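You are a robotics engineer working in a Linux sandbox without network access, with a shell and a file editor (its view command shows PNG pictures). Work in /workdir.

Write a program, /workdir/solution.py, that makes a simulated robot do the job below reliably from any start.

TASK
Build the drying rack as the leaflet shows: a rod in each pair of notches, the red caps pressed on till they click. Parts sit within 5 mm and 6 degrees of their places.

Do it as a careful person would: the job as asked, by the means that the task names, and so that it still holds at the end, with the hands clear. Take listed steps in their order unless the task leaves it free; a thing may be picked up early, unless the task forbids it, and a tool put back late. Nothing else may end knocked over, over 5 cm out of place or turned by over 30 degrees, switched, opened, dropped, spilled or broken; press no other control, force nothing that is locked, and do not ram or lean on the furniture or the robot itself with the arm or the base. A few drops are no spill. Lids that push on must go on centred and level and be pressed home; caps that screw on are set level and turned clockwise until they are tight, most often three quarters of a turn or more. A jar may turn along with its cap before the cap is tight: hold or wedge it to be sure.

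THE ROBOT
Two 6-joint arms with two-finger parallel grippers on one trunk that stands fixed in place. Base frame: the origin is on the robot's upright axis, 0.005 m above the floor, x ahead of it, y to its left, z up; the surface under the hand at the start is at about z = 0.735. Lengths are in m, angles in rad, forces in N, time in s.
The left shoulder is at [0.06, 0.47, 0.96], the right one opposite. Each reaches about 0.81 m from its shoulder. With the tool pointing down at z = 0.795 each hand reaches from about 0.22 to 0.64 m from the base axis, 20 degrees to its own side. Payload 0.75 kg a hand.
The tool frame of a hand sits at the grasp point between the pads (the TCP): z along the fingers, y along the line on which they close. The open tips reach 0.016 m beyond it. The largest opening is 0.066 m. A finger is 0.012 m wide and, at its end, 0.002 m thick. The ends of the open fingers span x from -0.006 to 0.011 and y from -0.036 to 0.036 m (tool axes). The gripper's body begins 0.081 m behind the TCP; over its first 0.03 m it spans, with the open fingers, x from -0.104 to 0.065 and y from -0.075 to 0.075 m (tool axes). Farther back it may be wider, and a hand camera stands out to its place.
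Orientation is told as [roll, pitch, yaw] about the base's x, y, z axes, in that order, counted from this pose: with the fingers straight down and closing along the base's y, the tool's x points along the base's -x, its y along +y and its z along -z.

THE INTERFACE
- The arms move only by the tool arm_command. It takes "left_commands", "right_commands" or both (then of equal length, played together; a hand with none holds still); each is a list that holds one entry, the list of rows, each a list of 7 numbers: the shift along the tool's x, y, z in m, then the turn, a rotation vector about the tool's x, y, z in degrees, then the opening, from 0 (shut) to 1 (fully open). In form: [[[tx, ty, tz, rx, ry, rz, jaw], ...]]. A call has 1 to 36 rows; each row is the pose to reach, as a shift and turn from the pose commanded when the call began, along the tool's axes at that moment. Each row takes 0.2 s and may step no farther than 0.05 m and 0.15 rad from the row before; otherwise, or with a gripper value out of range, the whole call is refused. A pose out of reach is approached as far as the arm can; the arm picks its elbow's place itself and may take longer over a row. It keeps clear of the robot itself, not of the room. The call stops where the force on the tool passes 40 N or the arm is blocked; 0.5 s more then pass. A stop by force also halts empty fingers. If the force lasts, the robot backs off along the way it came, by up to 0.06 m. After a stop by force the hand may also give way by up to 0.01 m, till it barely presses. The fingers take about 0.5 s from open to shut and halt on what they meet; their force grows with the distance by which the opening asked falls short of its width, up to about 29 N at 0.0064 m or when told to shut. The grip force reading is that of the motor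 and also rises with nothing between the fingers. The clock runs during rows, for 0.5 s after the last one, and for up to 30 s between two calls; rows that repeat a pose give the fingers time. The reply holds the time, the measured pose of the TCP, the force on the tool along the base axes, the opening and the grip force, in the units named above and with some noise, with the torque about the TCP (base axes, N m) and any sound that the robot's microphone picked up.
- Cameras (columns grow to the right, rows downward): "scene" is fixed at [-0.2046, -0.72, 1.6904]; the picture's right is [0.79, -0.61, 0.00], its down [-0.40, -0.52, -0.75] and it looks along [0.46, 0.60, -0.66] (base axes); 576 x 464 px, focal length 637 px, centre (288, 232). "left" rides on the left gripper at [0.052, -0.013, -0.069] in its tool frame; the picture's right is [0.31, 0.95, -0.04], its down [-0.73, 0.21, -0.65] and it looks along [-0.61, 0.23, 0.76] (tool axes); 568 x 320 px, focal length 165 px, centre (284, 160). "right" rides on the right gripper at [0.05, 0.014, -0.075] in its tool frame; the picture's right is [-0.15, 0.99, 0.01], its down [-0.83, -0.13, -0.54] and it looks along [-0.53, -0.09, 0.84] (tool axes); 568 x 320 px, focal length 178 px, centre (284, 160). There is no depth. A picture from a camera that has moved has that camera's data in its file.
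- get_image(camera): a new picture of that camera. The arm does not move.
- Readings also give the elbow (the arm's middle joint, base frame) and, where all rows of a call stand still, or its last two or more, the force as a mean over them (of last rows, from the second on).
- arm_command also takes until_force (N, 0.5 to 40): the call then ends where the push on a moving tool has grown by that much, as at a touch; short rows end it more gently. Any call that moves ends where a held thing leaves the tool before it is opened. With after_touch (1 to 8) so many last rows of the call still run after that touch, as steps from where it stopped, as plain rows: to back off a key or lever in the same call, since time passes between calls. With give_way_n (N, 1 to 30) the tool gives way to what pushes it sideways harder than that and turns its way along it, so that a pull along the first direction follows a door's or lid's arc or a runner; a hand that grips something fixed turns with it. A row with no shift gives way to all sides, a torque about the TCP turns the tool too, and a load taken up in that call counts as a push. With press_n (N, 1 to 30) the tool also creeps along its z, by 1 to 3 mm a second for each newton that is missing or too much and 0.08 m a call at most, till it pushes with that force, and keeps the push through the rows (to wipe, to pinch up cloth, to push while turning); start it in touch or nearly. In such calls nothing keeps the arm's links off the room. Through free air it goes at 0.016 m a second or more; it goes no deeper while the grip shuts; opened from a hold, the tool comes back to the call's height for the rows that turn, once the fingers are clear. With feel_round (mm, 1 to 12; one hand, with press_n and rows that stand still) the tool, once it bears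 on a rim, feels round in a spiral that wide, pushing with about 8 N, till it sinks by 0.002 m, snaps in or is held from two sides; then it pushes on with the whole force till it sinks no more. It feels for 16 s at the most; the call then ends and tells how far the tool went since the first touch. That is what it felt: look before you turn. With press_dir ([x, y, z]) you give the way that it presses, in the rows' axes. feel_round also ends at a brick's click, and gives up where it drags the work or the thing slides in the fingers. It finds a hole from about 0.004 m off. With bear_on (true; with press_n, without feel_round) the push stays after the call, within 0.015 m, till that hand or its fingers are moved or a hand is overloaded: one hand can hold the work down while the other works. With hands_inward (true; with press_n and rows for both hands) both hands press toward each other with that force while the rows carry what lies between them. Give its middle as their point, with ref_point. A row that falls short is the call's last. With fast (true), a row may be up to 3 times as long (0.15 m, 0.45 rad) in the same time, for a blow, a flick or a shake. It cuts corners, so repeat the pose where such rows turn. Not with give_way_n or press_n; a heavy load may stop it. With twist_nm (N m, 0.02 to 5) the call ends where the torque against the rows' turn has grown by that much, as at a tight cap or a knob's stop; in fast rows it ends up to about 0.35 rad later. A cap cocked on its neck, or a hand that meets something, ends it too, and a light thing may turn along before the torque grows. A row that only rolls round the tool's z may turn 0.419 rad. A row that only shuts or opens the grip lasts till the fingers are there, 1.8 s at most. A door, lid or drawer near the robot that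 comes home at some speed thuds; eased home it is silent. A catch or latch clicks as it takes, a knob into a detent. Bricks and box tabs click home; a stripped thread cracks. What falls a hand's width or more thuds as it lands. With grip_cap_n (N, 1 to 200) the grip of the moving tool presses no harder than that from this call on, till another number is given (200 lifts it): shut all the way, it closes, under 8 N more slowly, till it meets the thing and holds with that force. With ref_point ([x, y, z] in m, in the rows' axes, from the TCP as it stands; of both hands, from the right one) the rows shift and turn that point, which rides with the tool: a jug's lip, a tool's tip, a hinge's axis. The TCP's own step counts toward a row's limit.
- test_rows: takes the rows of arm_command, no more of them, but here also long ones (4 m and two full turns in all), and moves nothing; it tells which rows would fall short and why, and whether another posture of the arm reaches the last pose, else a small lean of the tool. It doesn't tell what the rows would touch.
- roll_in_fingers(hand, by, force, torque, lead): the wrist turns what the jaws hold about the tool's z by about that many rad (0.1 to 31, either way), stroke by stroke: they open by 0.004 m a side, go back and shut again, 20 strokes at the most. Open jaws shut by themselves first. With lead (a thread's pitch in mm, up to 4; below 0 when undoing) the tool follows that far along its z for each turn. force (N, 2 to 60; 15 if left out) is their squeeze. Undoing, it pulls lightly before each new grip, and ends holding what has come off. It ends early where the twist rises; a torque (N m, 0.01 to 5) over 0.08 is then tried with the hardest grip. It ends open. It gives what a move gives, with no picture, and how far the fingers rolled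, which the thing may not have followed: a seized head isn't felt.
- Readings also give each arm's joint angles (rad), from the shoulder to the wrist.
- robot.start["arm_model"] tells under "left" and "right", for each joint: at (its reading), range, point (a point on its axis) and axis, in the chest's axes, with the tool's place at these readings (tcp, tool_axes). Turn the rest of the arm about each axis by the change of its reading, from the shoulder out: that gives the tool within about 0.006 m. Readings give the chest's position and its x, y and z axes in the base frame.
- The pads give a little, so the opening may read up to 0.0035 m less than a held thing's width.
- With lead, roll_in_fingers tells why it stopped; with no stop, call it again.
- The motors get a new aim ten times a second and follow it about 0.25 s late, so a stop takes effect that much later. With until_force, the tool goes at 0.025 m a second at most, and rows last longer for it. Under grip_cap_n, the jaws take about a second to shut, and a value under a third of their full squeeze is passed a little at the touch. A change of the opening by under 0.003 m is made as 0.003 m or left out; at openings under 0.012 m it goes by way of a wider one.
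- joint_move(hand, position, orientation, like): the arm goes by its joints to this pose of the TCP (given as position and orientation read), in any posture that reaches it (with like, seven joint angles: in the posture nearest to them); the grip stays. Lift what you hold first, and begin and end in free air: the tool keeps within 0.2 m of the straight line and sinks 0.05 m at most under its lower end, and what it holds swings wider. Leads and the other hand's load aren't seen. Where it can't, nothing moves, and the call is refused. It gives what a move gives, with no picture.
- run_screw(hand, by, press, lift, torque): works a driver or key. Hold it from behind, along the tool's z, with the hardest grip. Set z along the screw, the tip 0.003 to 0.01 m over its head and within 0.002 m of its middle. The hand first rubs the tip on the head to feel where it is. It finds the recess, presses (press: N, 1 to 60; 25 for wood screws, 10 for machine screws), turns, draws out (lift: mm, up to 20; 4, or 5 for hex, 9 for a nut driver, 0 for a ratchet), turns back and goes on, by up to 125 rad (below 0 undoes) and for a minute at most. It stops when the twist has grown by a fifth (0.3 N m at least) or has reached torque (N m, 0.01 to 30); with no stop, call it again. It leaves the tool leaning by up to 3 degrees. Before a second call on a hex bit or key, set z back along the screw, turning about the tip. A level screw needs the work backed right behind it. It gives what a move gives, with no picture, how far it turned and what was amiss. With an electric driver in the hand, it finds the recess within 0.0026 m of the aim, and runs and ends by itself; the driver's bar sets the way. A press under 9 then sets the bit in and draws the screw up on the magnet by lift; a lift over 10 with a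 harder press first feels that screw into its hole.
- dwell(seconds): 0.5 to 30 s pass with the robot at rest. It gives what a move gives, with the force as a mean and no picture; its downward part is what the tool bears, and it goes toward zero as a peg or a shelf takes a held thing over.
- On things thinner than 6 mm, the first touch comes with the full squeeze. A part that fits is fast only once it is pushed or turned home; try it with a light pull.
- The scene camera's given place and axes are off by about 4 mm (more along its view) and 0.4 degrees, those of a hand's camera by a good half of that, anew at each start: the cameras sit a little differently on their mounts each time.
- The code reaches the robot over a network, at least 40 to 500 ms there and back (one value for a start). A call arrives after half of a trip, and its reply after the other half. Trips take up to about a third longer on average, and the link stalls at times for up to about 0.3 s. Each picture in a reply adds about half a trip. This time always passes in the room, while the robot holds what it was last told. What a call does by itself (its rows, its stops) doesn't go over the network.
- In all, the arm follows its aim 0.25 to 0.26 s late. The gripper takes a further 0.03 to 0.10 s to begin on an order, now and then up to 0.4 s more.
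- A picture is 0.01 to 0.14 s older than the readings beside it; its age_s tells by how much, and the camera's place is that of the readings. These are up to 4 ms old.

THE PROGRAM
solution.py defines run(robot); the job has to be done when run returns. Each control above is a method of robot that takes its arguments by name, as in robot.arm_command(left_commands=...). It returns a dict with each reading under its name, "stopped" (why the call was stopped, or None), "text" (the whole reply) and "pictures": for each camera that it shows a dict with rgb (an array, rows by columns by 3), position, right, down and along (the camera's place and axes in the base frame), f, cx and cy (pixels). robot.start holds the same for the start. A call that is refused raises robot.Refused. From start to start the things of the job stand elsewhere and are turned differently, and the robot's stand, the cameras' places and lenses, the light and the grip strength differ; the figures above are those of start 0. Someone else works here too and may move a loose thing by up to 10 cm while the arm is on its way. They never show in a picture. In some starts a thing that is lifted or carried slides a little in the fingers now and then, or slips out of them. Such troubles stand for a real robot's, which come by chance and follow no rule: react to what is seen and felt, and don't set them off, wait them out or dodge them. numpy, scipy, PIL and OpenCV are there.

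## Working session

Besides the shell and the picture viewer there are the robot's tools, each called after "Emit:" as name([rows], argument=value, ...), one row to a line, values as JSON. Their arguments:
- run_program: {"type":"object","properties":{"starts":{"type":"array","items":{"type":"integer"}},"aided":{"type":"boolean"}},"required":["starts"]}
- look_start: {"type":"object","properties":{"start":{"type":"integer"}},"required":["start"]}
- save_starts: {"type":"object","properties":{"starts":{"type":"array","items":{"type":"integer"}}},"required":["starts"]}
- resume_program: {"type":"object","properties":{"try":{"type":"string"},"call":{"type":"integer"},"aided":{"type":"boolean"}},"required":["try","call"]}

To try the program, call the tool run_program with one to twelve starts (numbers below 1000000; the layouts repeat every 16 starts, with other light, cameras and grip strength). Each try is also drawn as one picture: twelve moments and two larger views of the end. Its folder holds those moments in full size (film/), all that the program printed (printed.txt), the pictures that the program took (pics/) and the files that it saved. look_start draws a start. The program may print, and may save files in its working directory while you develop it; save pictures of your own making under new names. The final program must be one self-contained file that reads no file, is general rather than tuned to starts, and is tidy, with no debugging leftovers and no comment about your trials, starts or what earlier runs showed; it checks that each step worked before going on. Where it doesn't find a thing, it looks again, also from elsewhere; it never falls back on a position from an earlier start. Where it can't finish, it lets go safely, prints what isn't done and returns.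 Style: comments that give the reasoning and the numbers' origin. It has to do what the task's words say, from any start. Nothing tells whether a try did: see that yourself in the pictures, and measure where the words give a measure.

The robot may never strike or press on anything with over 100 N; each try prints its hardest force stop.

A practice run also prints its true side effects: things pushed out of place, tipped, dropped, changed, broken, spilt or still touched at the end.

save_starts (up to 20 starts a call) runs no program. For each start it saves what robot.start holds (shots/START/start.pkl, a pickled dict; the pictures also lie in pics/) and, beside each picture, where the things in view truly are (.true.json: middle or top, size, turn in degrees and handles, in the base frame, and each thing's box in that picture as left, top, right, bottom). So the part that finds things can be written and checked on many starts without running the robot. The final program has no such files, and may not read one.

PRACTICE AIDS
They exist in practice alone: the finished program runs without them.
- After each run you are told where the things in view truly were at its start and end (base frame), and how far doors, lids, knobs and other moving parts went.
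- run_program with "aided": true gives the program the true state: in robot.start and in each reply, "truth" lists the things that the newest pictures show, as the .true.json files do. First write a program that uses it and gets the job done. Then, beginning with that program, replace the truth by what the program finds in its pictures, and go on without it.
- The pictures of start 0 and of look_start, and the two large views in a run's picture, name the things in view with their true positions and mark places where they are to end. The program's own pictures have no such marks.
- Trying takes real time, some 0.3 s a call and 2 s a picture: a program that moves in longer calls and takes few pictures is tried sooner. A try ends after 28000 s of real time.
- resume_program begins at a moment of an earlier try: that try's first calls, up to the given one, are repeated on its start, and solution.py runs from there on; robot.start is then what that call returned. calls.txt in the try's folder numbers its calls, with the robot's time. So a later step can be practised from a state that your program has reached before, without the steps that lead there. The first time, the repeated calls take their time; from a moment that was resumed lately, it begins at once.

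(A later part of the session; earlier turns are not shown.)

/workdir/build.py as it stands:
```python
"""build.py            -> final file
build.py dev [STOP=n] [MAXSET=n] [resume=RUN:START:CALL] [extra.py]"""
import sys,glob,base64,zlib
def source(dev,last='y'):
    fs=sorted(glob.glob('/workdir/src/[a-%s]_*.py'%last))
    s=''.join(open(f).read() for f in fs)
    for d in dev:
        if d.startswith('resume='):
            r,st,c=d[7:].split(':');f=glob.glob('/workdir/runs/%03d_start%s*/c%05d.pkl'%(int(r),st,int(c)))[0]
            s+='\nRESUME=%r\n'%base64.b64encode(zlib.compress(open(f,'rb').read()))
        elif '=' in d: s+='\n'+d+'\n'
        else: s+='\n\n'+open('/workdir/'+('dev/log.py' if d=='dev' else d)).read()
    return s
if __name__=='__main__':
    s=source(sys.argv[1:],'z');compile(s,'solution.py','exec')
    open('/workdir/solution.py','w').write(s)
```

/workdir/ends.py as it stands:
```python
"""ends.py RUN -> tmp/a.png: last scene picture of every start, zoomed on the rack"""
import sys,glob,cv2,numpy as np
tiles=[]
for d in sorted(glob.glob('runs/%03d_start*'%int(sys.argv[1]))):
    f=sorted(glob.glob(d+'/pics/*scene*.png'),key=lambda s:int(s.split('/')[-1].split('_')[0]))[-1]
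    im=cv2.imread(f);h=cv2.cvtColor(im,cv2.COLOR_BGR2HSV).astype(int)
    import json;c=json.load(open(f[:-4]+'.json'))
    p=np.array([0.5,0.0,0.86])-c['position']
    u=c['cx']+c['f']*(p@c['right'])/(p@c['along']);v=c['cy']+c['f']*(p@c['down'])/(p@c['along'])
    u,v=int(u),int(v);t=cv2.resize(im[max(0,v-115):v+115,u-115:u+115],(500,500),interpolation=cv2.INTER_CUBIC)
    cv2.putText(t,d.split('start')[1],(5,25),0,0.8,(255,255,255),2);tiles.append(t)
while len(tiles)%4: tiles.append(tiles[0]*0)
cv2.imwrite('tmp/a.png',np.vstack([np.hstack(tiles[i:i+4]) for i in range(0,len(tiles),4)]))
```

View /workdir/tmp/a.png

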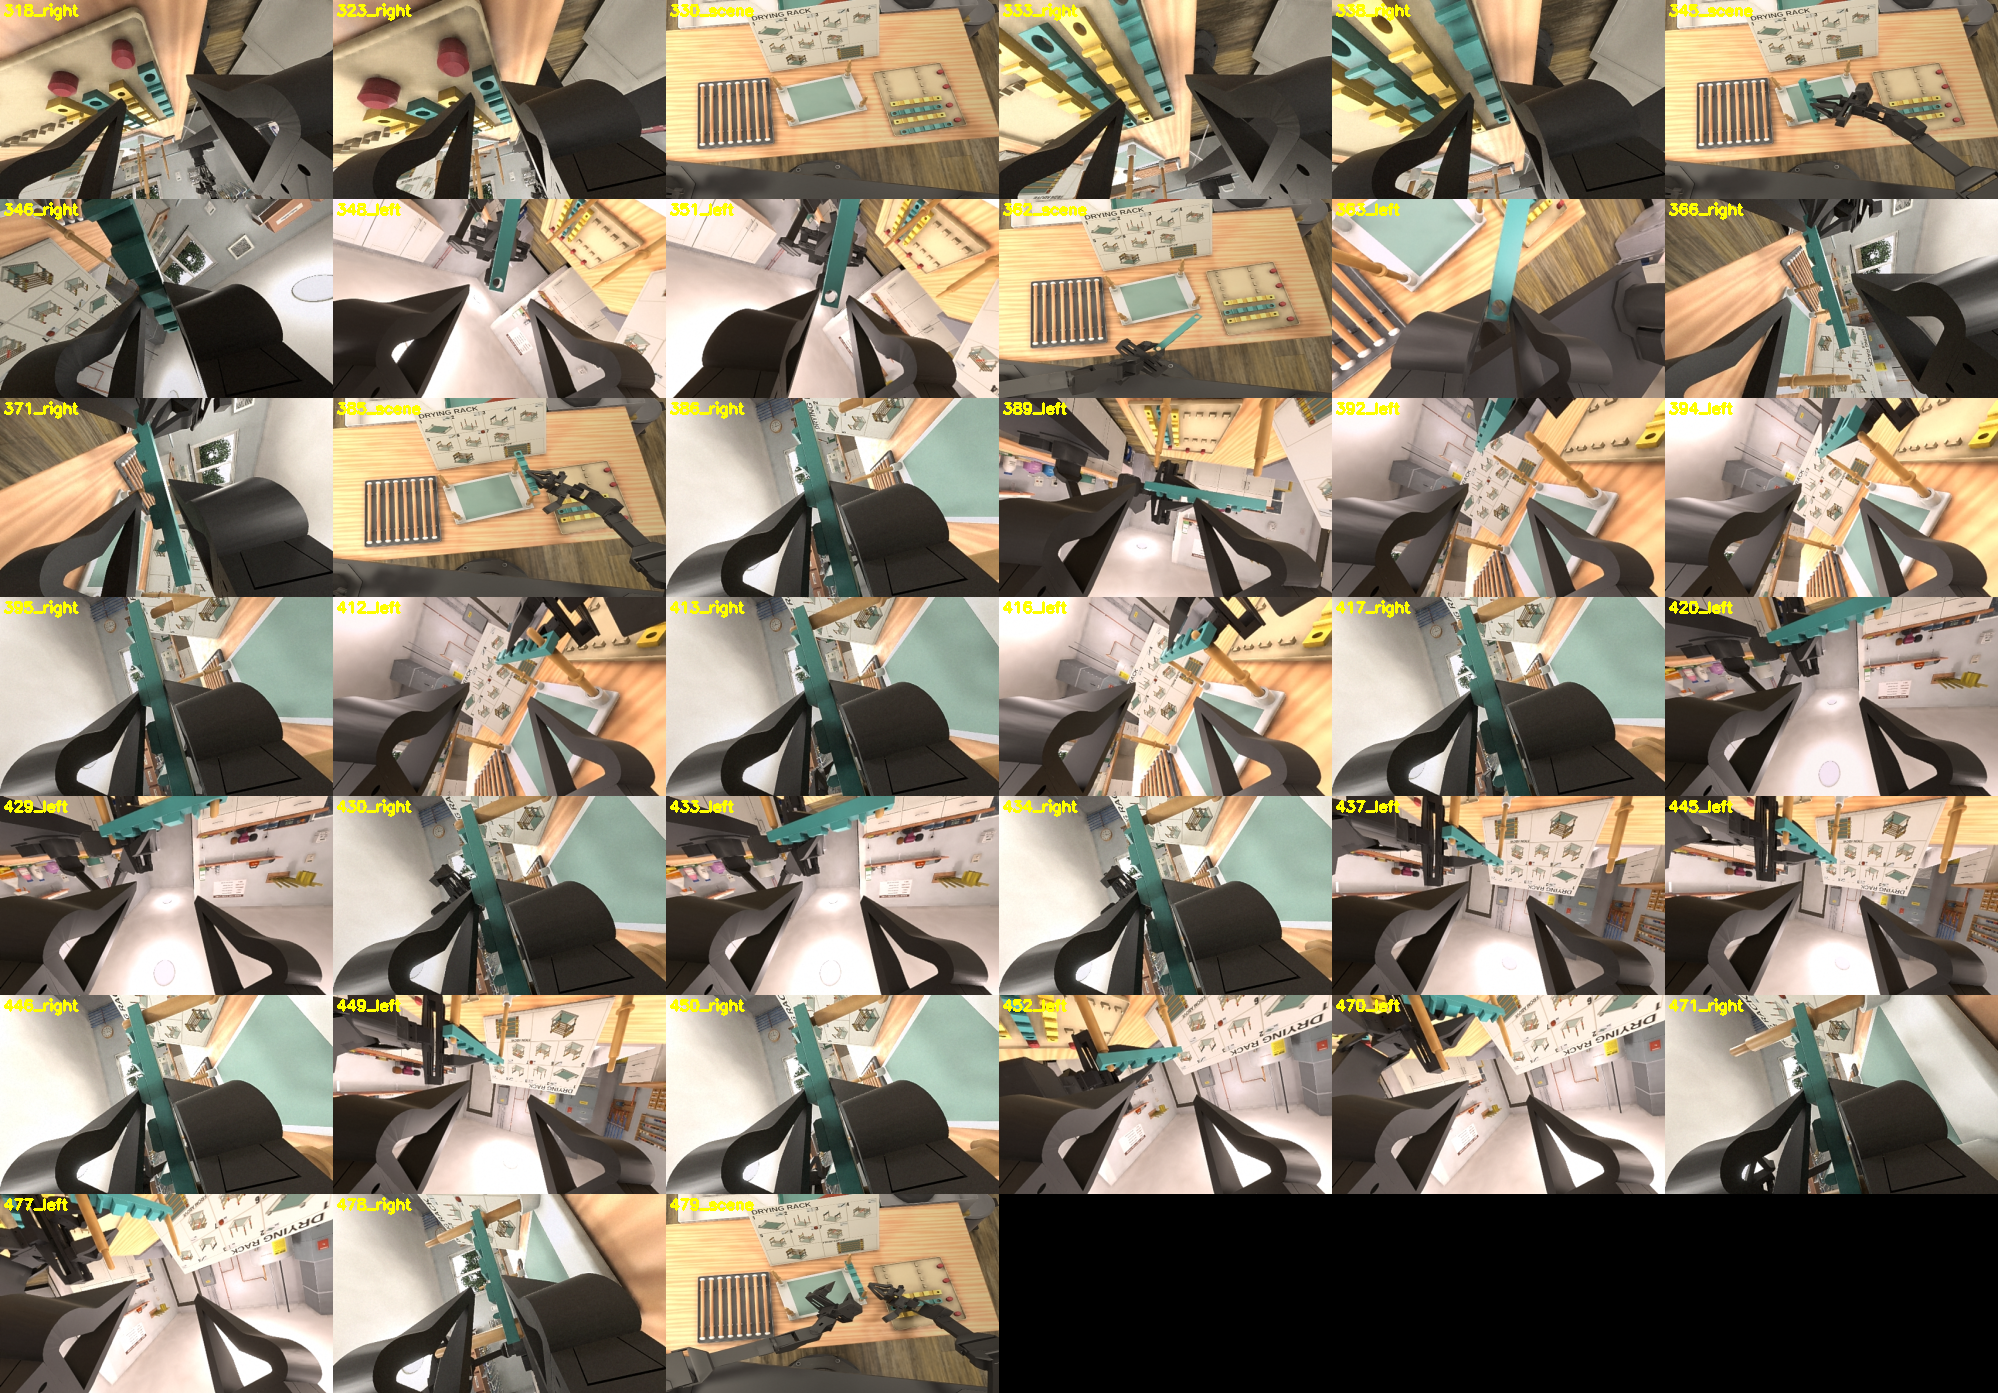

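```bash
cd /workdir && python build.py dev && cat dev/log.py | head -120; rm -rf runs/00[1-9]_*/pics runs/01[0-7]_*/pics
```

```text
import pickle as _pk, time as _tm, copy as _cp, sys as _sys
np.set_printoptions(precision=2, suppress=True, linewidth=200)
class _D: pass
D = _D(); D.n = 0; D.calls = []; D.t = 0; D.f = open('log.txt', 'w'); D.t0 = _tm.time(); D.c = 0
def L(*a):
    print('[%4d %5.0f]' % (D.c, D.t), *a, file=D.f, flush=True)
def state(b):
    ix = {t: i for i, t in enumerate(b.things)}
    return dict(x=b.x.copy(), P=b.P.copy(), reading=dict(b.reading), opening=dict(b.opening), mount=dict(b.mount), leaflet=b.leaflet,
                things=[(ix.get(t.parent, t.parent), t.local, {k: v for k, v in vars(t).items() if k not in ('parent', 'local')}) for t in b.things],
                extra={k: v for k, v in vars(b).items() if k in ('trays',)})
def restore(b, s):
    b.x, b.P, b.leaflet = s['x'].copy(), s['P'].copy(), s['leaflet']
    b.reading, b.opening, b.mount = dict(s['reading']), dict(s['opening']), dict(s['mount'])
    vars(b).update(s.get('extra', {}))
    for h in HANDS: b.limbs[h] = limbs(b.mount[h][:3, 3])
    for t, (p, l, e) in zip(b.things, s['things']):
        t.parent, t.local = b.things[p] if isinstance(p, int) else p, l
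        vars(t).update(e)
class Spy:
    def __init__(s, r): s.r = r; s.start = r.start; s.Refused = r.Refused
    def __getattr__(s, name):
        def f(**k):
            r = getattr(s.r, name)(**k); D.c += 1
            if name == 'get_image':
                p = r['pictures'][k['camera']]; D.pic = {a: p[a] for a in p.keys()}
            elif 't' in r:
                D.t = r['t']
                if r['stopped'] or 'reach' in r['text'] or any(w in r['text'] for w in ('sound', 'click', 'thud', 'hear', 'microph')) or 'press_n' in k or 'short' in r['text']:
                    L('TEXT', name, ' | '.join(l for l in r['text'].split('\n') if not l.startswith(('left_', 'right_', 'chest', 't:')))[:500])
            return r
        return f
_snap = Eyes.snap
def snap(self, camera):
    v = _snap(self, camera); D.n += 1; v.id = D.n
    p = dict(D.pic); p['rgb'] = cv2.imencode('.png', np.array(p['rgb']))[1]
    import zlib
    open('v%04d.pkl' % D.n, 'wb').write(zlib.compress(_pk.dumps((camera, p, state(self.belief))), 1))
    return v
Eyes.snap = snap
_study = Eyes.study
def study(self, view, things):
    b = self.belief
    before = {t: b.relative(view.camera, t)[0] for t in things}
    fits = _study(self, view, things)
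    o = ''
    for t, f in fits.items():
        g = gap(before[t], b.relative(view.camera, t)[0])
        o += ' %s%d %.2f/%d(%.1f,%.1f)' % (t.kind[:4], b.things.index(t), f.support, f.length, norm(g[:3]) / MM, norm(g[3:]) / DEG)
    L('  see v%d %s' % (getattr(view, 'id', 0), view.camera), o)
    return fits
Eyes.study = study
_send = Arms.send
def send(self, hand, poses, **o):
    try: _send(self, hand, poses, **o)
    finally:
        r = self.reply
        D.calls.append((hand, _sys._getframe(2).f_code.co_name, len(poses), inverse(hand, poses[-1]), self.belief.reading[hand].copy(), self.trim[hand].copy(), list(r[hand + '_wrist_force']) + list(r[hand + '_moment']), D.t, D.c, r[hand + '_opening']))
Arms.send = send
def finish():
    _pk.dump(D.calls, open('calls.pkl', 'wb')); print('calls', D.c, 't', D.t, 'wall %.0f' % (_tm.time() - D.t0), 'cpu %.0f' % _tm.process_time(), 'pics', D.n, 'MB', __import__('resource').getrusage(0).ru_maxrss // 1000)
def wrap_(cls, name, before=None, after=None):
    f = getattr(cls, name)
    def g(self, *a, **k):
        if before: before(self, *a, **k)
        try: r = f(self, *a, **k)
        except Setback as e:
            if not hasattr(e, 'logged'): e.logged = 1; L('SETBACK in', name, e.args[0])
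            raise
        if after: after(r, self, *a, **k)
        return r
    setattr(cls, name, g)
def nm(b, t): return '%s%d' % (t.kind[:4], b.things.index(t))
def descr(H): return 'at%s z%s x%s' % ((apply(H, [PAD])[0] / MM).round().astype(int), H[:3, 2].round(1), H[:3, 0].round(1))
def f1(v): return '[' + ' '.join('%.1f' % x for x in np.ravel(v)) + ']'
def _stepped(r, s, hand, T, push=None):
    L('    step', hand[0], 'z%.1f' % ((s.belief.where(hand)[2, 3] - s.belief.table) / MM), 'off', f1(gap(s.belief.where(hand), T) / spread(1, 1)), '' if push is None else 'push %.1f' % push, 'F', f1(s.reply[hand + '_wrist_force']), 'o%.1f' % (s.belief.opening[hand] / MM))
wrap_(Arms, 'step', None, _stepped)
wrap_(Arms, 'travel', None, lambda r, s, hand, T: L('   travel', hand[0], _sys._getframe(2).f_code.co_name, f1(T[:3, 3] * 100), 'q', f1(s.belief.reading[hand]), 'off %.1f' % (norm(gap(s.belief.where(hand), T)[:3]) / MM)))
wrap_(Hands, 'take', lambda s, hand, part, grips, hold: L(' TAKE', hand, nm(s.belief, part), descr(hold), 'toolz', f1((s.belief.where(part) @ hold)[:3, 2])),
      lambda r, s, hand, part, grips, hold: L('  took o%.1f' % (s.belief.opening[hand] / MM), 'grip', s.arms.reply[hand + '_grip_force']))
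wrap_(Hands, 'fit', lambda s, part, grips, seat, like: L(' FIT', part.parent, nm(s.belief, part)))
wrap_(Hands, 'press', lambda s, part, seat, hand, touch: L(' PRESS', hand, descr(touch)))
def _measured(r, s, part, seat, *a):
    b = s.belief; h, aside, turn = seat.misfit(b, part)
    L('  measured', nm(b, part), 'h', f1(h / MM), 'aside %.1f turn %.1f' % (aside / MM, turn / DEG), 'sd', f1([np.sqrt(np.diag(b.uncertainty(part, m, p))) / MM for m, p in zip(seat.bearers, seat.points(b, seat.ledges[0]))]), descr(inv(part.local)) if part.parent in HANDS else '')
wrap_(Hands, 'measure', None, _measured)
wrap_(Eyes, 'seek', None, lambda r, s, kinds, n: L(' SEEK', n, 'missing', [t.kind for t in s.belief.on(None)]))
_find = find
def find(b, view, kind, least):
    m = b.missing(kind); t = _tm.process_time(); r = _find(b, view, kind, least)
    if m: L('  find v%d' % getattr(view, 'id', 0), kind, ' '.join('%s%s z%s' % (nm(b, x), f1(b.middle(x) * 100), f1(b.where(x)[:3, 2])) for x in m if x.parent), 'left', f1([merit(f) for f in r[:3]]), '%.1fs' % (_tm.process_time() - t))
    return r
def _fill(j, seat):
    b = j.belief; ix = {t: i for i, t in enumerate(b.things)}; a = j.arms
    L('SEAT' if not seat.checks else 'recheck', j.seats.index(seat), seat.kind, f1(seat.pose(b)[:3, 3] * 100), 'base', f1(b.where(b.base)[:3, 3] / MM), '%.1f' % (heading(b.where(b.base)[:3, 0]) / DEG), 'scale %.4f' % b.scale)
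    _pk.dump(dict(b=state(b), seats=[(ix.get(s.part), s.checks, s.setbacks) for s in j.seats], arms=(a.aim, a.jaws, a.trim, a.astray), clicks=a.clicks, c=D.c, n=D.n), open('c%05d.pkl' % D.c, 'wb'))
    if sum(s.checks > 0 for s in j.seats) >= STOP or sum(s.setbacks for s in j.seats) > MAXSET: raise StopIteration
wrap_(Job, 'fill', _fill)
wrap_(Job, 'take_stock', lambda j, s: L('STOCK'))
wrap_(Job, 'survey')
wrap_(Hands, 'lay_down', lambda s, part, g: L(' LAYDOWN', nm(s.belief, part)))
wrap_(Job, 'forget', lambda j, t: L(' FORGET', nm(j.belief, t)))
STOP, MAXSET, RESUME = 99, 99, None
def run(robot):
    import traceback, base64, zlib
    robot = Spy(robot); j = Job(robot)
    if RESUME:
        s = _pk.loads(zlib.decompress(base64.b64decode(RESUME))); b = j.belief; restore(b, s['b']); a = j.arms
        a.aim, a.jaws, a.trim, a.astray = s['arms']; a.clicks = s.get('clicks', 0); D.c += s['c']; D.n = s['n']; a.take_in(robot.start)
        for seat, (p, d, n) in zip(j.seats, s['seats']): seat.part, seat.checks, seat.setbacks = None if p is None else b.things[p], d, 0
        j.grips = {kind: Grips(b, kind) for kind in list(KIT)[1:]}
    try:
        try: j.work()
        except StopIteration: pass
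        L('LEAVE'); j.leave()
    except Exception: L(traceback.format_exc()); print(traceback.format_exc()[-700:])
    print('done', sum(s.checks > 0 for s in j.seats)); finish()
wrap_(Eyes, 'inspect', None, lambda r, s, cap: L('  INSPECTED', nm(s.belief, cap), 'z', f1(s.belief.where(cap)[:3, 2]), 'rims', None if cap.rims is None else f1([norm((p - s.belief.middle(cap))[:, :2]).min() / MM for p in cap.rims.reshape(-1, 17, 3)])))
```

Emit:
run_program(starts=[144,146,149,150,152,156,157,158])

```text
start 144: the program ran to its end; ended at 1689 s after 1219 calls; force stops 0; side effects: none; picture: runs/023_start144/film.png
truly, at the start (base frame, m): drying rack base middle [0.42, 0.141, 0.756], turned -74.0 degrees; wooden rack post middle [0.628, -0.138, 0.754], turned -168.0 degrees; wooden rack post middle [0.593, -0.145, 0.754], turned -168.0 degrees; wooden rack post middle [0.558, -0.152, 0.754], turned -168.0 degrees; wooden rack post middle [0.523, -0.159, 0.754], turned -168.0 degrees; teal notched rail middle [0.483, -0.164, 0.75], turned -168.0 degrees; teal notched rail middle [0.406, -0.186, 0.75], turned -169.0 degrees; wooden drying rod middle [0.306, 0.532, 0.753], turned 105.0 degrees; wooden drying rod middle [0.314, 0.503, 0.753], turned -75.0 degrees; wooden drying rod middle [0.321, 0.474, 0.753], turned -75.0 degrees; wooden drying rod middle [0.329, 0.445, 0.753], turned -75.0 degrees; yellow notched rail middle [0.37, -0.188, 0.75], turned -168.0 degrees; yellow notched rail middle [0.445, -0.172, 0.75], turned -168.0 degrees; wooden drying rod middle [0.337, 0.416, 0.753], turned -75.0 degrees; wooden drying rod middle [0.345, 0.387, 0.753], turned -75.0 degrees; wooden drying rod middle [0.352, 0.358, 0.753], turned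 -75.0 degrees
truly, at the end (base frame, m): drying rack base middle [0.42, 0.141, 0.756], turned -74.0 degrees; wooden rack post middle [0.313, 0.232, 0.843], turned 15.0 degrees; wooden rack post middle [0.378, 0.007, 0.843], turned 75.0 degrees; wooden rack post middle [0.526, 0.049, 0.843], turned 65.0 degrees; teal notched rail middle [0.388, 0.253, 0.846], turned 106.0 degrees; teal notched rail middle [0.452, 0.028, 0.846], turned 106.0 degrees; wooden drying rod middle [0.469, 0.154, 0.854], turned 16.0 degrees; wooden drying rod middle [0.436, 0.145, 0.854], turned -164.0 degrees; wooden drying rod middle [0.404, 0.136, 0.854], turned -164.0 degrees; wooden drying rod middle [0.372, 0.125, 0.854], turned -164.0 degrees; yellow notched rail middle [0.452, 0.028, 0.921], turned 106.0 degrees; yellow notched rail middle [0.387, 0.253, 0.921], turned 106.0 degrees; wooden drying rod middle [0.468, 0.156, 0.929], turned -164.0 degrees; wooden drying rod middle [0.436, 0.147, 0.929], turned -164.0 degrees; wooden drying rod middle [0.404, 0.134, 0.929], turned 16.0 degrees; wooden drying rod middle [0.372, 0.126, 0.929], turned 16.0 degrees
Setback: the yellow rail isn't where it was seen
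The rack is built, and all caps have clicked.
done 20
calls 1219 t 1687.8 wall 2239 cpu 264 pics 367 MB 504

start 146: the program ran to its end; ended at 1919 s after 1371 calls; force stops 0; side effects: none; picture: runs/023_start146/film.png
truly, at the start (base frame, m): drying rack base middle [0.399, 0.166, 0.763], turned -66.0 degrees; wooden rack post middle [0.596, -0.067, 0.761], turned -164.0 degrees; wooden rack post middle [0.562, -0.077, 0.761], turned -164.0 degrees; wooden rack post middle [0.527, -0.086, 0.761], turned -164.0 degrees; wooden rack post middle [0.493, -0.096, 0.761], turned -164.0 degrees; teal notched rail middle [0.416, -0.114, 0.757], turned 16.0 degrees; teal notched rail middle [0.342, -0.135, 0.757], turned 16.0 degrees; wooden drying rod middle [0.28, 0.594, 0.76], turned -79.0 degrees; wooden drying rod middle [0.285, 0.565, 0.76], turned -79.0 degrees; wooden drying rod middle [0.291, 0.535, 0.76], turned -79.0 degrees; wooden drying rod middle [0.297, 0.505, 0.76], turned -79.0 degrees; yellow notched rail middle [0.379, -0.125, 0.757], turned 16.0 degrees; yellow notched rail middle [0.453, -0.104, 0.757], turned 16.0 degrees; wooden drying rod middle [0.303, 0.476, 0.76], turned -79.0 degrees; wooden drying rod middle [0.309, 0.446, 0.76], turned -79.0 degrees; wooden drying rod middle [0.315, 0.417, 0.76], turned -79.0 degrees
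truly, at the end (base frame, m): drying rack base middle [0.399, 0.166, 0.763], turned -66.0 degrees; wooden rack post middle [0.281, 0.242, 0.85], turned 66.0 degrees; wooden rack post middle [0.376, 0.027, 0.85], turned 93.0 degrees; wooden rack post middle [0.422, 0.305, 0.85], turned 69.0 degrees; wooden rack post middle [0.517, 0.089, 0.85], turned 70.0 degrees; teal notched rail middle [0.352, 0.274, 0.853], turned -66.0 degrees; teal notched rail middle [0.447, 0.058, 0.853], turned -66.0 degrees; wooden drying rod middle [0.384, 0.161, 0.937], turned -156.0 degrees; wooden drying rod middle [0.446, 0.187, 0.937], turned -156.0 degrees; wooden drying rod middle [0.415, 0.172, 0.862], turned -156.0 degrees; wooden drying rod middle [0.446, 0.186, 0.862], turned -156.0 degrees; yellow notched rail middle [0.447, 0.059, 0.928], turned -66.0 degrees; yellow notched rail middle [0.352, 0.273, 0.928], turned -66.0 degrees; wooden drying rod middle [0.385, 0.158, 0.862], turned -156.0 degrees; wooden drying rod middle [0.354, 0.145, 0.862], turned -156.0 degrees; wooden drying rod middle [0.416, 0.171, 0.937], turned -156.0 degrees
Setback: the cap isn't where it was seen
Setback: the cap isn't where it was seen
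The rack is built, and all caps have clicked.
done 20
calls 1371 t 1917.6 wall 2592 cpu 335 pics 413 MB 491

start 149: the program ran to its end; ended at 2243 s after 1341 calls; force stops 0; side effects: none; picture: runs/023_start149/film.png
truly, at the start (base frame, m): drying rack base middle [0.567, -0.063, 0.768], turned -94.0 degrees; wooden rack post middle [0.619, -0.406, 0.766], turned 163.0 degrees; wooden rack post middle [0.575, -0.397, 0.765], turned 172.0 degrees; wooden rack post middle [0.537, -0.392, 0.765], turned 172.0 degrees; wooden rack post middle [0.499, -0.387, 0.765], turned 172.0 degrees; teal notched rail middle [0.335, -0.362, 0.761], turned 172.0 degrees; teal notched rail middle [0.376, -0.367, 0.761], turned 172.0 degrees; wooden drying rod middle [0.551, 0.377, 0.764], turned 83.0 degrees; wooden drying rod middle [0.547, 0.345, 0.764], turned -97.0 degrees; wooden drying rod middle [0.543, 0.313, 0.764], turned -97.0 degrees; wooden drying rod middle [0.539, 0.282, 0.764], turned -97.0 degrees; yellow notched rail middle [0.457, -0.378, 0.761], turned 172.0 degrees; yellow notched rail middle [0.417, -0.373, 0.761], turned -11.0 degrees; wooden drying rod middle [0.535, 0.25, 0.764], turned -97.0 degrees; wooden drying rod middle [0.531, 0.218, 0.764], turned -97.0 degrees; wooden drying rod middle [0.527, 0.186, 0.764], turned -97.0 degrees
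truly, at the end (base frame, m): drying rack base middle [0.567, -0.063, 0.768], turned -94.0 degrees; wooden rack post middle [0.476, -0.183, 0.861], turned -41.0 degrees; wooden rack post middle [0.494, 0.067, 0.861], turned 8.0 degrees; wooden rack post middle [0.658, 0.056, 0.861], turned 134.0 degrees; teal notched rail middle [0.576, 0.062, 0.864], turned 86.0 degrees; teal notched rail middle [0.559, -0.188, 0.864], turned -94.0 degrees; wooden drying rod middle [0.622, -0.069, 0.873], turned 176.0 degrees; wooden drying rod middle [0.586, -0.066, 0.873], turned 176.0 degrees; wooden drying rod middle [0.55, -0.062, 0.873], turned 176.0 degrees; wooden drying rod middle [0.513, -0.059, 0.873], turned 176.0 degrees; yellow notched rail middle [0.559, -0.189, 0.945], turned 86.0 degrees; yellow notched rail middle [0.576, 0.062, 0.945], turned 86.0 degrees; wooden drying rod middle [0.622, -0.066, 0.954], turned -4.0 degrees; wooden drying rod middle [0.585, -0.065, 0.954], turned 176.0 degrees; wooden drying rod middle [0.549, -0.061, 0.954], turned 178.0 degrees; wooden drying rod middle [0.513, -0.058, 0.954], turned -4.0 degrees
The rack is built, and all caps have clicked.
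done 20
calls 1341 t 2240.5 wall 2855 cpu 219 pics 390 MB 515

start 150: the program ran to its end; ended at 1919 s after 1176 calls; force stops 0; side effects: none; picture: runs/023_start150/film.png
truly, at the start (base frame, m): drying rack base middle [0.505, -0.047, 0.769], turned -105.0 degrees; wooden rack post middle [0.568, -0.392, 0.766], turned 166.0 degrees; wooden rack post middle [0.533, -0.383, 0.766], turned 166.0 degrees; wooden rack post middle [0.498, -0.374, 0.766], turned 166.0 degrees; wooden rack post middle [0.464, -0.365, 0.766], turned 166.0 degrees; teal notched rail middle [0.426, -0.352, 0.762], turned 166.0 degrees; teal notched rail middle [0.356, -0.333, 0.762], turned 166.0 degrees; wooden drying rod middle [0.576, 0.363, 0.765], turned 82.0 degrees; wooden drying rod middle [0.572, 0.333, 0.765], turned -98.0 degrees; wooden drying rod middle [0.567, 0.303, 0.765], turned -98.0 degrees; wooden drying rod middle [0.563, 0.273, 0.765], turned -98.0 degrees; yellow notched rail middle [0.314, -0.323, 0.762], turned 169.0 degrees; yellow notched rail middle [0.388, -0.343, 0.762], turned 166.0 degrees; wooden drying rod middle [0.558, 0.244, 0.765], turned -98.0 degrees; wooden drying rod middle [0.554, 0.214, 0.765], turned -98.0 degrees; wooden drying rod middle [0.55, 0.184, 0.765], turned -98.0 degrees
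truly, at the end (base frame, m): drying rack base middle [0.505, -0.047, 0.769], turned -105.0 degrees; wooden rack post middle [0.401, -0.141, 0.855], turned 97.0 degrees; wooden rack post middle [0.46, 0.086, 0.855], turned 80.0 degrees; wooden rack post middle [0.55, -0.18, 0.855], turned 83.0 degrees; wooden rack post middle [0.61, 0.047, 0.855], turned 50.0 degrees; teal notched rail middle [0.476, -0.16, 0.858], turned 75.0 degrees; teal notched rail middle [0.535, 0.066, 0.858], turned 75.0 degrees; wooden drying rod middle [0.555, -0.06, 0.867], turned -15.0 degrees; wooden drying rod middle [0.522, -0.052, 0.867], turned 165.0 degrees; wooden drying rod middle [0.489, -0.044, 0.867], turned 165.0 degrees; wooden drying rod middle [0.456, -0.035, 0.867], turned 165.0 degrees; yellow notched rail middle [0.535, 0.067, 0.933], turned 75.0 degrees; yellow notched rail middle [0.475, -0.16, 0.933], turned -104.0 degrees; wooden drying rod middle [0.554, -0.06, 0.942], turned 165.0 degrees; wooden drying rod middle [0.521, -0.052, 0.942], turned 165.0 degrees; wooden drying rod middle [0.489, -0.043, 0.942], turned -15.0 degrees
Setback: the cap isn't where it was seen
The rack is built, and all caps have clicked.
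done 20
calls 1176 t 1917.2 wall 2535 cpu 243 pics 360 MB 520

start 152: the program ran to its end; ended at 1673 s after 1271 calls; force stops 0; side effects: none; picture: runs/023_start152/film.png
truly, at the start (base frame, m): drying rack base middle [0.561, -0.143, 0.764], turned -122.0 degrees; wooden rack post middle [0.591, -0.473, 0.762], turned 165.0 degrees; wooden rack post middle [0.556, -0.464, 0.762], turned 165.0 degrees; wooden rack post middle [0.521, -0.455, 0.762], turned 165.0 degrees; wooden rack post middle [0.485, -0.446, 0.762], turned 165.0 degrees; teal notched rail middle [0.323, -0.404, 0.758], turned -16.0 degrees; teal notched rail middle [0.37, -0.413, 0.758], turned 165.0 degrees; wooden drying rod middle [0.591, 0.287, 0.761], turned 82.0 degrees; wooden drying rod middle [0.587, 0.257, 0.761], turned -98.0 degrees; wooden drying rod middle [0.583, 0.226, 0.761], turned -98.0 degrees; wooden drying rod middle [0.578, 0.196, 0.761], turned -98.0 degrees; yellow notched rail middle [0.447, -0.433, 0.758], turned -15.0 degrees; yellow notched rail middle [0.409, -0.423, 0.758], turned 165.0 degrees; wooden drying rod middle [0.574, 0.165, 0.761], turned -98.0 degrees; wooden drying rod middle [0.57, 0.135, 0.761], turned -98.0 degrees; wooden drying rod middle [0.566, 0.105, 0.761], turned -98.0 degrees
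truly, at the end (base frame, m): drying rack base middle [0.561, -0.143, 0.764], turned -122.0 degrees; wooden rack post middle [0.432, -0.204, 0.853], turned -59.0 degrees; wooden rack post middle [0.557, 0.0, 0.853], turned 8.0 degrees; wooden rack post middle [0.566, -0.287, 0.853], turned 65.0 degrees; wooden rack post middle [0.691, -0.083, 0.853], turned 7.0 degrees; teal notched rail middle [0.625, -0.041, 0.856], turned -122.0 degrees; teal notched rail middle [0.499, -0.245, 0.856], turned -122.0 degrees; wooden drying rod middle [0.518, -0.116, 0.941], turned 148.0 degrees; wooden drying rod middle [0.606, -0.171, 0.865], turned -31.0 degrees; wooden drying rod middle [0.576, -0.153, 0.865], turned -32.0 degrees; wooden drying rod middle [0.547, -0.135, 0.865], turned 148.0 degrees; yellow notched rail middle [0.499, -0.245, 0.933], turned -121.0 degrees; yellow notched rail middle [0.625, -0.042, 0.933], turned 58.0 degrees; wooden drying rod middle [0.518, -0.116, 0.865], turned 148.0 degrees; wooden drying rod middle [0.607, -0.169, 0.941], turned -32.0 degrees; wooden drying rod middle [0.576, -0.154, 0.941], turned -32.0 degrees
Setback: a rod had to be searched for
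The rack is built, and all caps have clicked.
done 20
calls 1271 t 1671.5 wall 2109 cpu 218 pics 383 MB 530

start 156: the program ran to its end; ended at 1795 s after 1264 calls; force stops 0; side effects: none; picture: runs/023_start156/film.png
truly, at the start (base frame, m): drying rack base middle [0.524, 0.004, 0.765], turned -98.0 degrees; wooden rack post middle [0.649, -0.287, 0.762], turned 177.0 degrees; wooden rack post middle [0.611, -0.285, 0.762], turned 177.0 degrees; wooden rack post middle [0.574, -0.283, 0.762], turned 177.0 degrees; wooden rack post middle [0.536, -0.281, 0.762], turned 177.0 degrees; teal notched rail middle [0.494, -0.276, 0.758], turned 177.0 degrees; teal notched rail middle [0.453, -0.274, 0.758], turned 0.0 degrees; wooden drying rod middle [0.56, 0.441, 0.761], turned 86.0 degrees; wooden drying rod middle [0.558, 0.409, 0.761], turned -94.0 degrees; wooden drying rod middle [0.556, 0.378, 0.761], turned -94.0 degrees; wooden drying rod middle [0.553, 0.346, 0.761], turned -94.0 degrees; yellow notched rail middle [0.371, -0.269, 0.758], turned -5.0 degrees; yellow notched rail middle [0.412, -0.271, 0.758], turned 177.0 degrees; wooden drying rod middle [0.551, 0.314, 0.761], turned -94.0 degrees; wooden drying rod middle [0.548, 0.282, 0.761], turned -94.0 degrees; wooden drying rod middle [0.546, 0.25, 0.761], turned -94.0 degrees
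truly, at the end (base frame, m): drying rack base middle [0.524, 0.004, 0.765], turned -98.0 degrees; wooden rack post middle [0.426, -0.108, 0.857], turned 76.0 degrees; wooden rack post middle [0.461, 0.138, 0.857], turned 62.0 degrees; wooden rack post middle [0.587, -0.131, 0.857], turned 68.0 degrees; wooden rack post middle [0.623, 0.115, 0.857], turned 178.0 degrees; teal notched rail middle [0.507, -0.119, 0.86], turned 82.0 degrees; teal notched rail middle [0.543, 0.127, 0.86], turned 82.0 degrees; wooden drying rod middle [0.543, 0.002, 0.869], turned 172.0 degrees; wooden drying rod middle [0.578, -0.004, 0.869], turned 172.0 degrees; wooden drying rod middle [0.507, 0.007, 0.869], turned 172.0 degrees; wooden drying rod middle [0.472, 0.013, 0.869], turned 172.0 degrees; yellow notched rail middle [0.543, 0.127, 0.94], turned 82.0 degrees; yellow notched rail middle [0.506, -0.12, 0.94], turned 82.0 degrees; wooden drying rod middle [0.577, -0.004, 0.949], turned 171.0 degrees; wooden drying rod middle [0.542, 0.001, 0.949], turned 172.0 degrees; wooden drying rod middle [0.507, 0.006, 0.949], turned -9.0 degrees
The rack is built, and all caps have clicked.
done 20
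calls 1264 t 1793.2 wall 2292 cpu 236 pics 390 MB 525

start 157: the program ran to its end; ended at 1860 s after 1224 calls; force stops 0; side effects: none; picture: runs/023_start157/film.png
truly, at the start (base frame, m): drying rack base middle [0.566, 0.029, 0.769], turned -71.0 degrees; wooden rack post middle [0.733, -0.234, 0.767], turned -171.0 degrees; wooden rack post middle [0.697, -0.24, 0.767], turned -171.0 degrees; wooden rack post middle [0.66, -0.246, 0.767], turned -171.0 degrees; wooden rack post middle [0.623, -0.253, 0.767], turned -171.0 degrees; teal notched rail middle [0.541, -0.274, 0.763], turned 6.0 degrees; teal notched rail middle [0.5, -0.261, 0.763], turned -173.0 degrees; wooden drying rod middle [0.442, 0.447, 0.766], turned -71.0 degrees; wooden drying rod middle [0.453, 0.418, 0.766], turned -71.0 degrees; wooden drying rod middle [0.463, 0.388, 0.766], turned -71.0 degrees; wooden drying rod middle [0.473, 0.359, 0.766], turned -71.0 degrees; yellow notched rail middle [0.463, -0.276, 0.763], turned -171.0 degrees; yellow notched rail middle [0.582, -0.256, 0.763], turned 9.0 degrees; wooden drying rod middle [0.484, 0.329, 0.766], turned -71.0 degrees; wooden drying rod middle [0.494, 0.299, 0.766], turned -71.0 degrees; wooden drying rod middle [0.504, 0.27, 0.766], turned -71.0 degrees
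truly, at the end (base frame, m): drying rack base middle [0.566, 0.029, 0.769], turned -71.0 degrees; wooden rack post middle [0.45, 0.119, 0.86], turned -19.0 degrees; wooden rack post middle [0.53, -0.112, 0.86], turned -56.0 degrees; wooden rack post middle [0.602, 0.171, 0.86], turned -156.0 degrees; teal notched rail middle [0.526, 0.144, 0.863], turned -71.0 degrees; teal notched rail middle [0.605, -0.087, 0.863], turned 109.0 degrees; wooden drying rod middle [0.616, 0.046, 0.872], turned 19.0 degrees; wooden drying rod middle [0.583, 0.033, 0.872], turned -161.0 degrees; wooden drying rod middle [0.549, 0.023, 0.872], turned -161.0 degrees; wooden drying rod middle [0.516, 0.012, 0.872], turned 19.0 degrees; yellow notched rail middle [0.605, -0.087, 0.941], turned 109.0 degrees; yellow notched rail middle [0.527, 0.145, 0.941], turned -71.0 degrees; wooden drying rod middle [0.616, 0.046, 0.95], turned -161.0 degrees; wooden drying rod middle [0.583, 0.035, 0.95], turned -161.0 degrees; wooden drying rod middle [0.549, 0.023, 0.95], turned -161.0 degrees; wooden drying rod middle [0.516, 0.013, 0.95], turned 18.0 degrees
The rack is built, and all caps have clicked.
done 20
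calls 1224 t 1858.4 wall 2323 cpu 212 pics 369 MB 505

start 158: the program ran to its end; ended at 2166 s after 1281 calls; force stops 0; side effects: none; picture: runs/023_start158/film.png
truly, at the start (base frame, m): drying rack base middle [0.549, -0.03, 0.765], turned -94.0 degrees; wooden rack post middle [0.621, -0.349, 0.762], turned 174.0 degrees; wooden rack post middle [0.582, -0.345, 0.762], turned 174.0 degrees; wooden rack post middle [0.542, -0.341, 0.762], turned 174.0 degrees; wooden rack post middle [0.503, -0.336, 0.762], turned 174.0 degrees; teal notched rail middle [0.459, -0.328, 0.758], turned 174.0 degrees; teal notched rail middle [0.368, -0.328, 0.758], turned 172.0 degrees; wooden drying rod middle [0.613, 0.403, 0.761], turned 80.0 degrees; wooden drying rod middle [0.607, 0.37, 0.761], turned -100.0 degrees; wooden drying rod middle [0.601, 0.337, 0.761], turned -100.0 degrees; wooden drying rod middle [0.596, 0.304, 0.761], turned -100.0 degrees; yellow notched rail middle [0.331, -0.314, 0.758], turned 174.0 degrees; yellow notched rail middle [0.416, -0.323, 0.758], turned 174.0 degrees; wooden drying rod middle [0.59, 0.271, 0.761], turned -100.0 degrees; wooden drying rod middle [0.584, 0.238, 0.761], turned -100.0 degrees; wooden drying rod middle [0.579, 0.205, 0.761], turned -100.0 degrees
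truly, at the end (base frame, m): drying rack base middle [0.549, -0.03, 0.765], turned -94.0 degrees; wooden rack post middle [0.455, -0.155, 0.862], turned 97.0 degrees; wooden rack post middle [0.472, 0.106, 0.862], turned 23.0 degrees; wooden rack post middle [0.626, -0.166, 0.862], turned -20.0 degrees; teal notched rail middle [0.541, -0.161, 0.865], turned -94.0 degrees; teal notched rail middle [0.558, 0.1, 0.865], turned 86.0 degrees; wooden drying rod middle [0.569, -0.032, 0.874], turned -4.0 degrees; wooden drying rod middle [0.606, -0.034, 0.874], turned 176.0 degrees; wooden drying rod middle [0.531, -0.03, 0.874], turned 176.0 degrees; wooden drying rod middle [0.494, -0.026, 0.874], turned 176.0 degrees; yellow notched rail middle [0.558, 0.1, 0.948], turned 87.0 degrees; yellow notched rail middle [0.54, -0.16, 0.948], turned 86.0 degrees; wooden drying rod middle [0.606, -0.033, 0.958], turned 176.0 degrees; wooden drying rod middle [0.53, -0.028, 0.958], turned 176.0 degrees; wooden drying rod middle [0.568, -0.03, 0.958], turned 176.0 degrees; wooden drying rod middle [0.493, -0.024, 0.958], turned -4.0 degrees
Setback: the right arm stopped: stopped in row 4 (right hand): the held thing left the tool; the commanded pose is now the measured one
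Setback: no way to bring the rod to its place
The rack is built, and all caps have clicked.
done 20
calls 1281 t 2164.1 wall 2712 cpu 228 pics 374 MB 513
```

```bash
cd /workdir && export OMP_NUM_THREADS=1; sed -i 's/115/135/g' ends.py; python ends.py 23; for s in 144 146 150 152 158; do echo == $s; grep -E "SETBACK|FORGET|SEEK|TEXT.*(thud|left the)|LAYDOWN|STOCK" runs/023_start$s/log.txt | cut -c1-200; done; cat t_stat.py
```

```text
== 144
[  63   161]  SEEK 4 missing []
[ 609   823] SETBACK in take the yellow rail isn't where it was seen
[ 609   823] STOCK
[ 617   839]  FORGET yell3
[ 619   845]  SEEK 3 missing []
[1203  1660] SETBACK in travel no free way for the left arm
[1215  1677] STOCK
[1218  1688]  SEEK 3 missing []
== 146
[  90   218]  SEEK 4 missing ['rod']
[ 853  1201] SETBACK in take the cap isn't where it was seen
[ 853  1201] STOCK
[ 863  1218]  SEEK 3 missing []
[ 866  1234] SETBACK in inspect the cap isn't where it was seen
[ 866  1234] STOCK
[ 874  1249]  FORGET cap6
[ 876  1254]  SEEK 3 missing []
[1367  1904] STOCK
[1370  1918]  SEEK 3 missing []
== 150
[  63   180]  SEEK 4 missing []
[ 718  1180] SETBACK in inspect the cap isn't where it was seen
[ 718  1180] STOCK
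[ 726  1197]  FORGET cap6
[ 728  1203]  SEEK 3 missing []
[1172  1898] STOCK
[1175  1917]  SEEK 3 missing []
== 152
[  67   160]  SEEK 4 missing ['rod']
[1214  1609]  SEEK 16 missing []
[1214  1609] SETBACK in fill a rod had to be searched for
[1214  1609] STOCK
[1216  1613]  SEEK 3 missing []
[1267  1659] STOCK
[1270  1672]  SEEK 3 missing []
== 158
[  61   187]  SEEK 4 missing []
[ 297   559] TEXT arm_command right joints allow a turn about the tool's z of: [3.665, -2.269] | stopped in row 4 (right hand): the held thing left the tool; the commanded pose is now the measured one
[ 297   559] SETBACK in step the right arm stopped: stopped in row 4 (right hand): the held thing left the tool; the commanded pose is now the measured one
[ 297   559] STOCK
[ 297   559]  FORGET teal1
[ 304   573]  SEEK 3 missing []
[1168  1982] SETBACK in fill no way to bring the rod to its place
[1168  1982] STOCK
[1178  2009]  FORGET rod10
[1180  2013]  SEEK 3 missing []
[1276  2140] STOCK
[1280  2164]  SEEK 3 missing []
import glob,re,collections,numpy as np,sys
W=dict(post=14,rod=12,cap=22,teal=22,yell=22)
sup=collections.defaultdict(list);op=collections.defaultdict(list);hs=collections.defaultdict(list);F=collections.defaultdict(list)
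for f in sorted(glob.glob('runs/01[4569]_*/log.txt')+glob.glob('runs/02*/log.txt')):
    cur=None;sc=1;last='';fit=None
    for l in open(f):
        if m:=re.search(r'scale ([\d.]+)',l): sc=float(m[1])
        if m:=re.search(r'TAKE (\w+) ([a-z]+)(\d+) (.*)',l): cur=m;fit=None
        if m:=re.search(r'FIT (\w+) ([a-z]+)(\d+)',l): fit=m
        if 'SETBACK' in l or 'SEAT' in l: cur=fit=None
        tag=f[5:-8]+l[:6]
        if fit and (m:=re.search(r'see v\d+ %s .*%s%s ([\d.-]+)/'%(fit[1],fit[2],fit[3]),l)): hs[fit[2]].append((float(m[1]),tag));fit=None
        if cur:
            if m:=re.search(r'%s%s ([\d.-]+)/'%(cur[2],cur[3]),l): sup[cur[2]].append((float(m[1]),tag))
            if 'step' in l: last=l
            if m:=re.search(r'took o([\d.]+)',l):
                fz=float(re.search(r'F \[\S+ \S+ (\S+)\]',last)[1])
                op[cur[2]].append((round(float(m[1])-W[cur[2]]*sc,1),tag,cur[4][:13],fz));F[cur[2]].append(fz);cur=None
for name,d in(('take support',sup),('in hand',hs),('opening',op)):
    print(name)
    for k,v in d.items():
        v=sorted(x for x in v if x[0]>.1 or name=='opening');print(' ',k,len(v),np.percentile([x[0] for x in v],[1,5,25,50,75,99]).round(2),v[:7] if k=='cap' else '')
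print({k:np.percentile(v,[50,90,95,99]).round(0) for k,v in F.items()})
```

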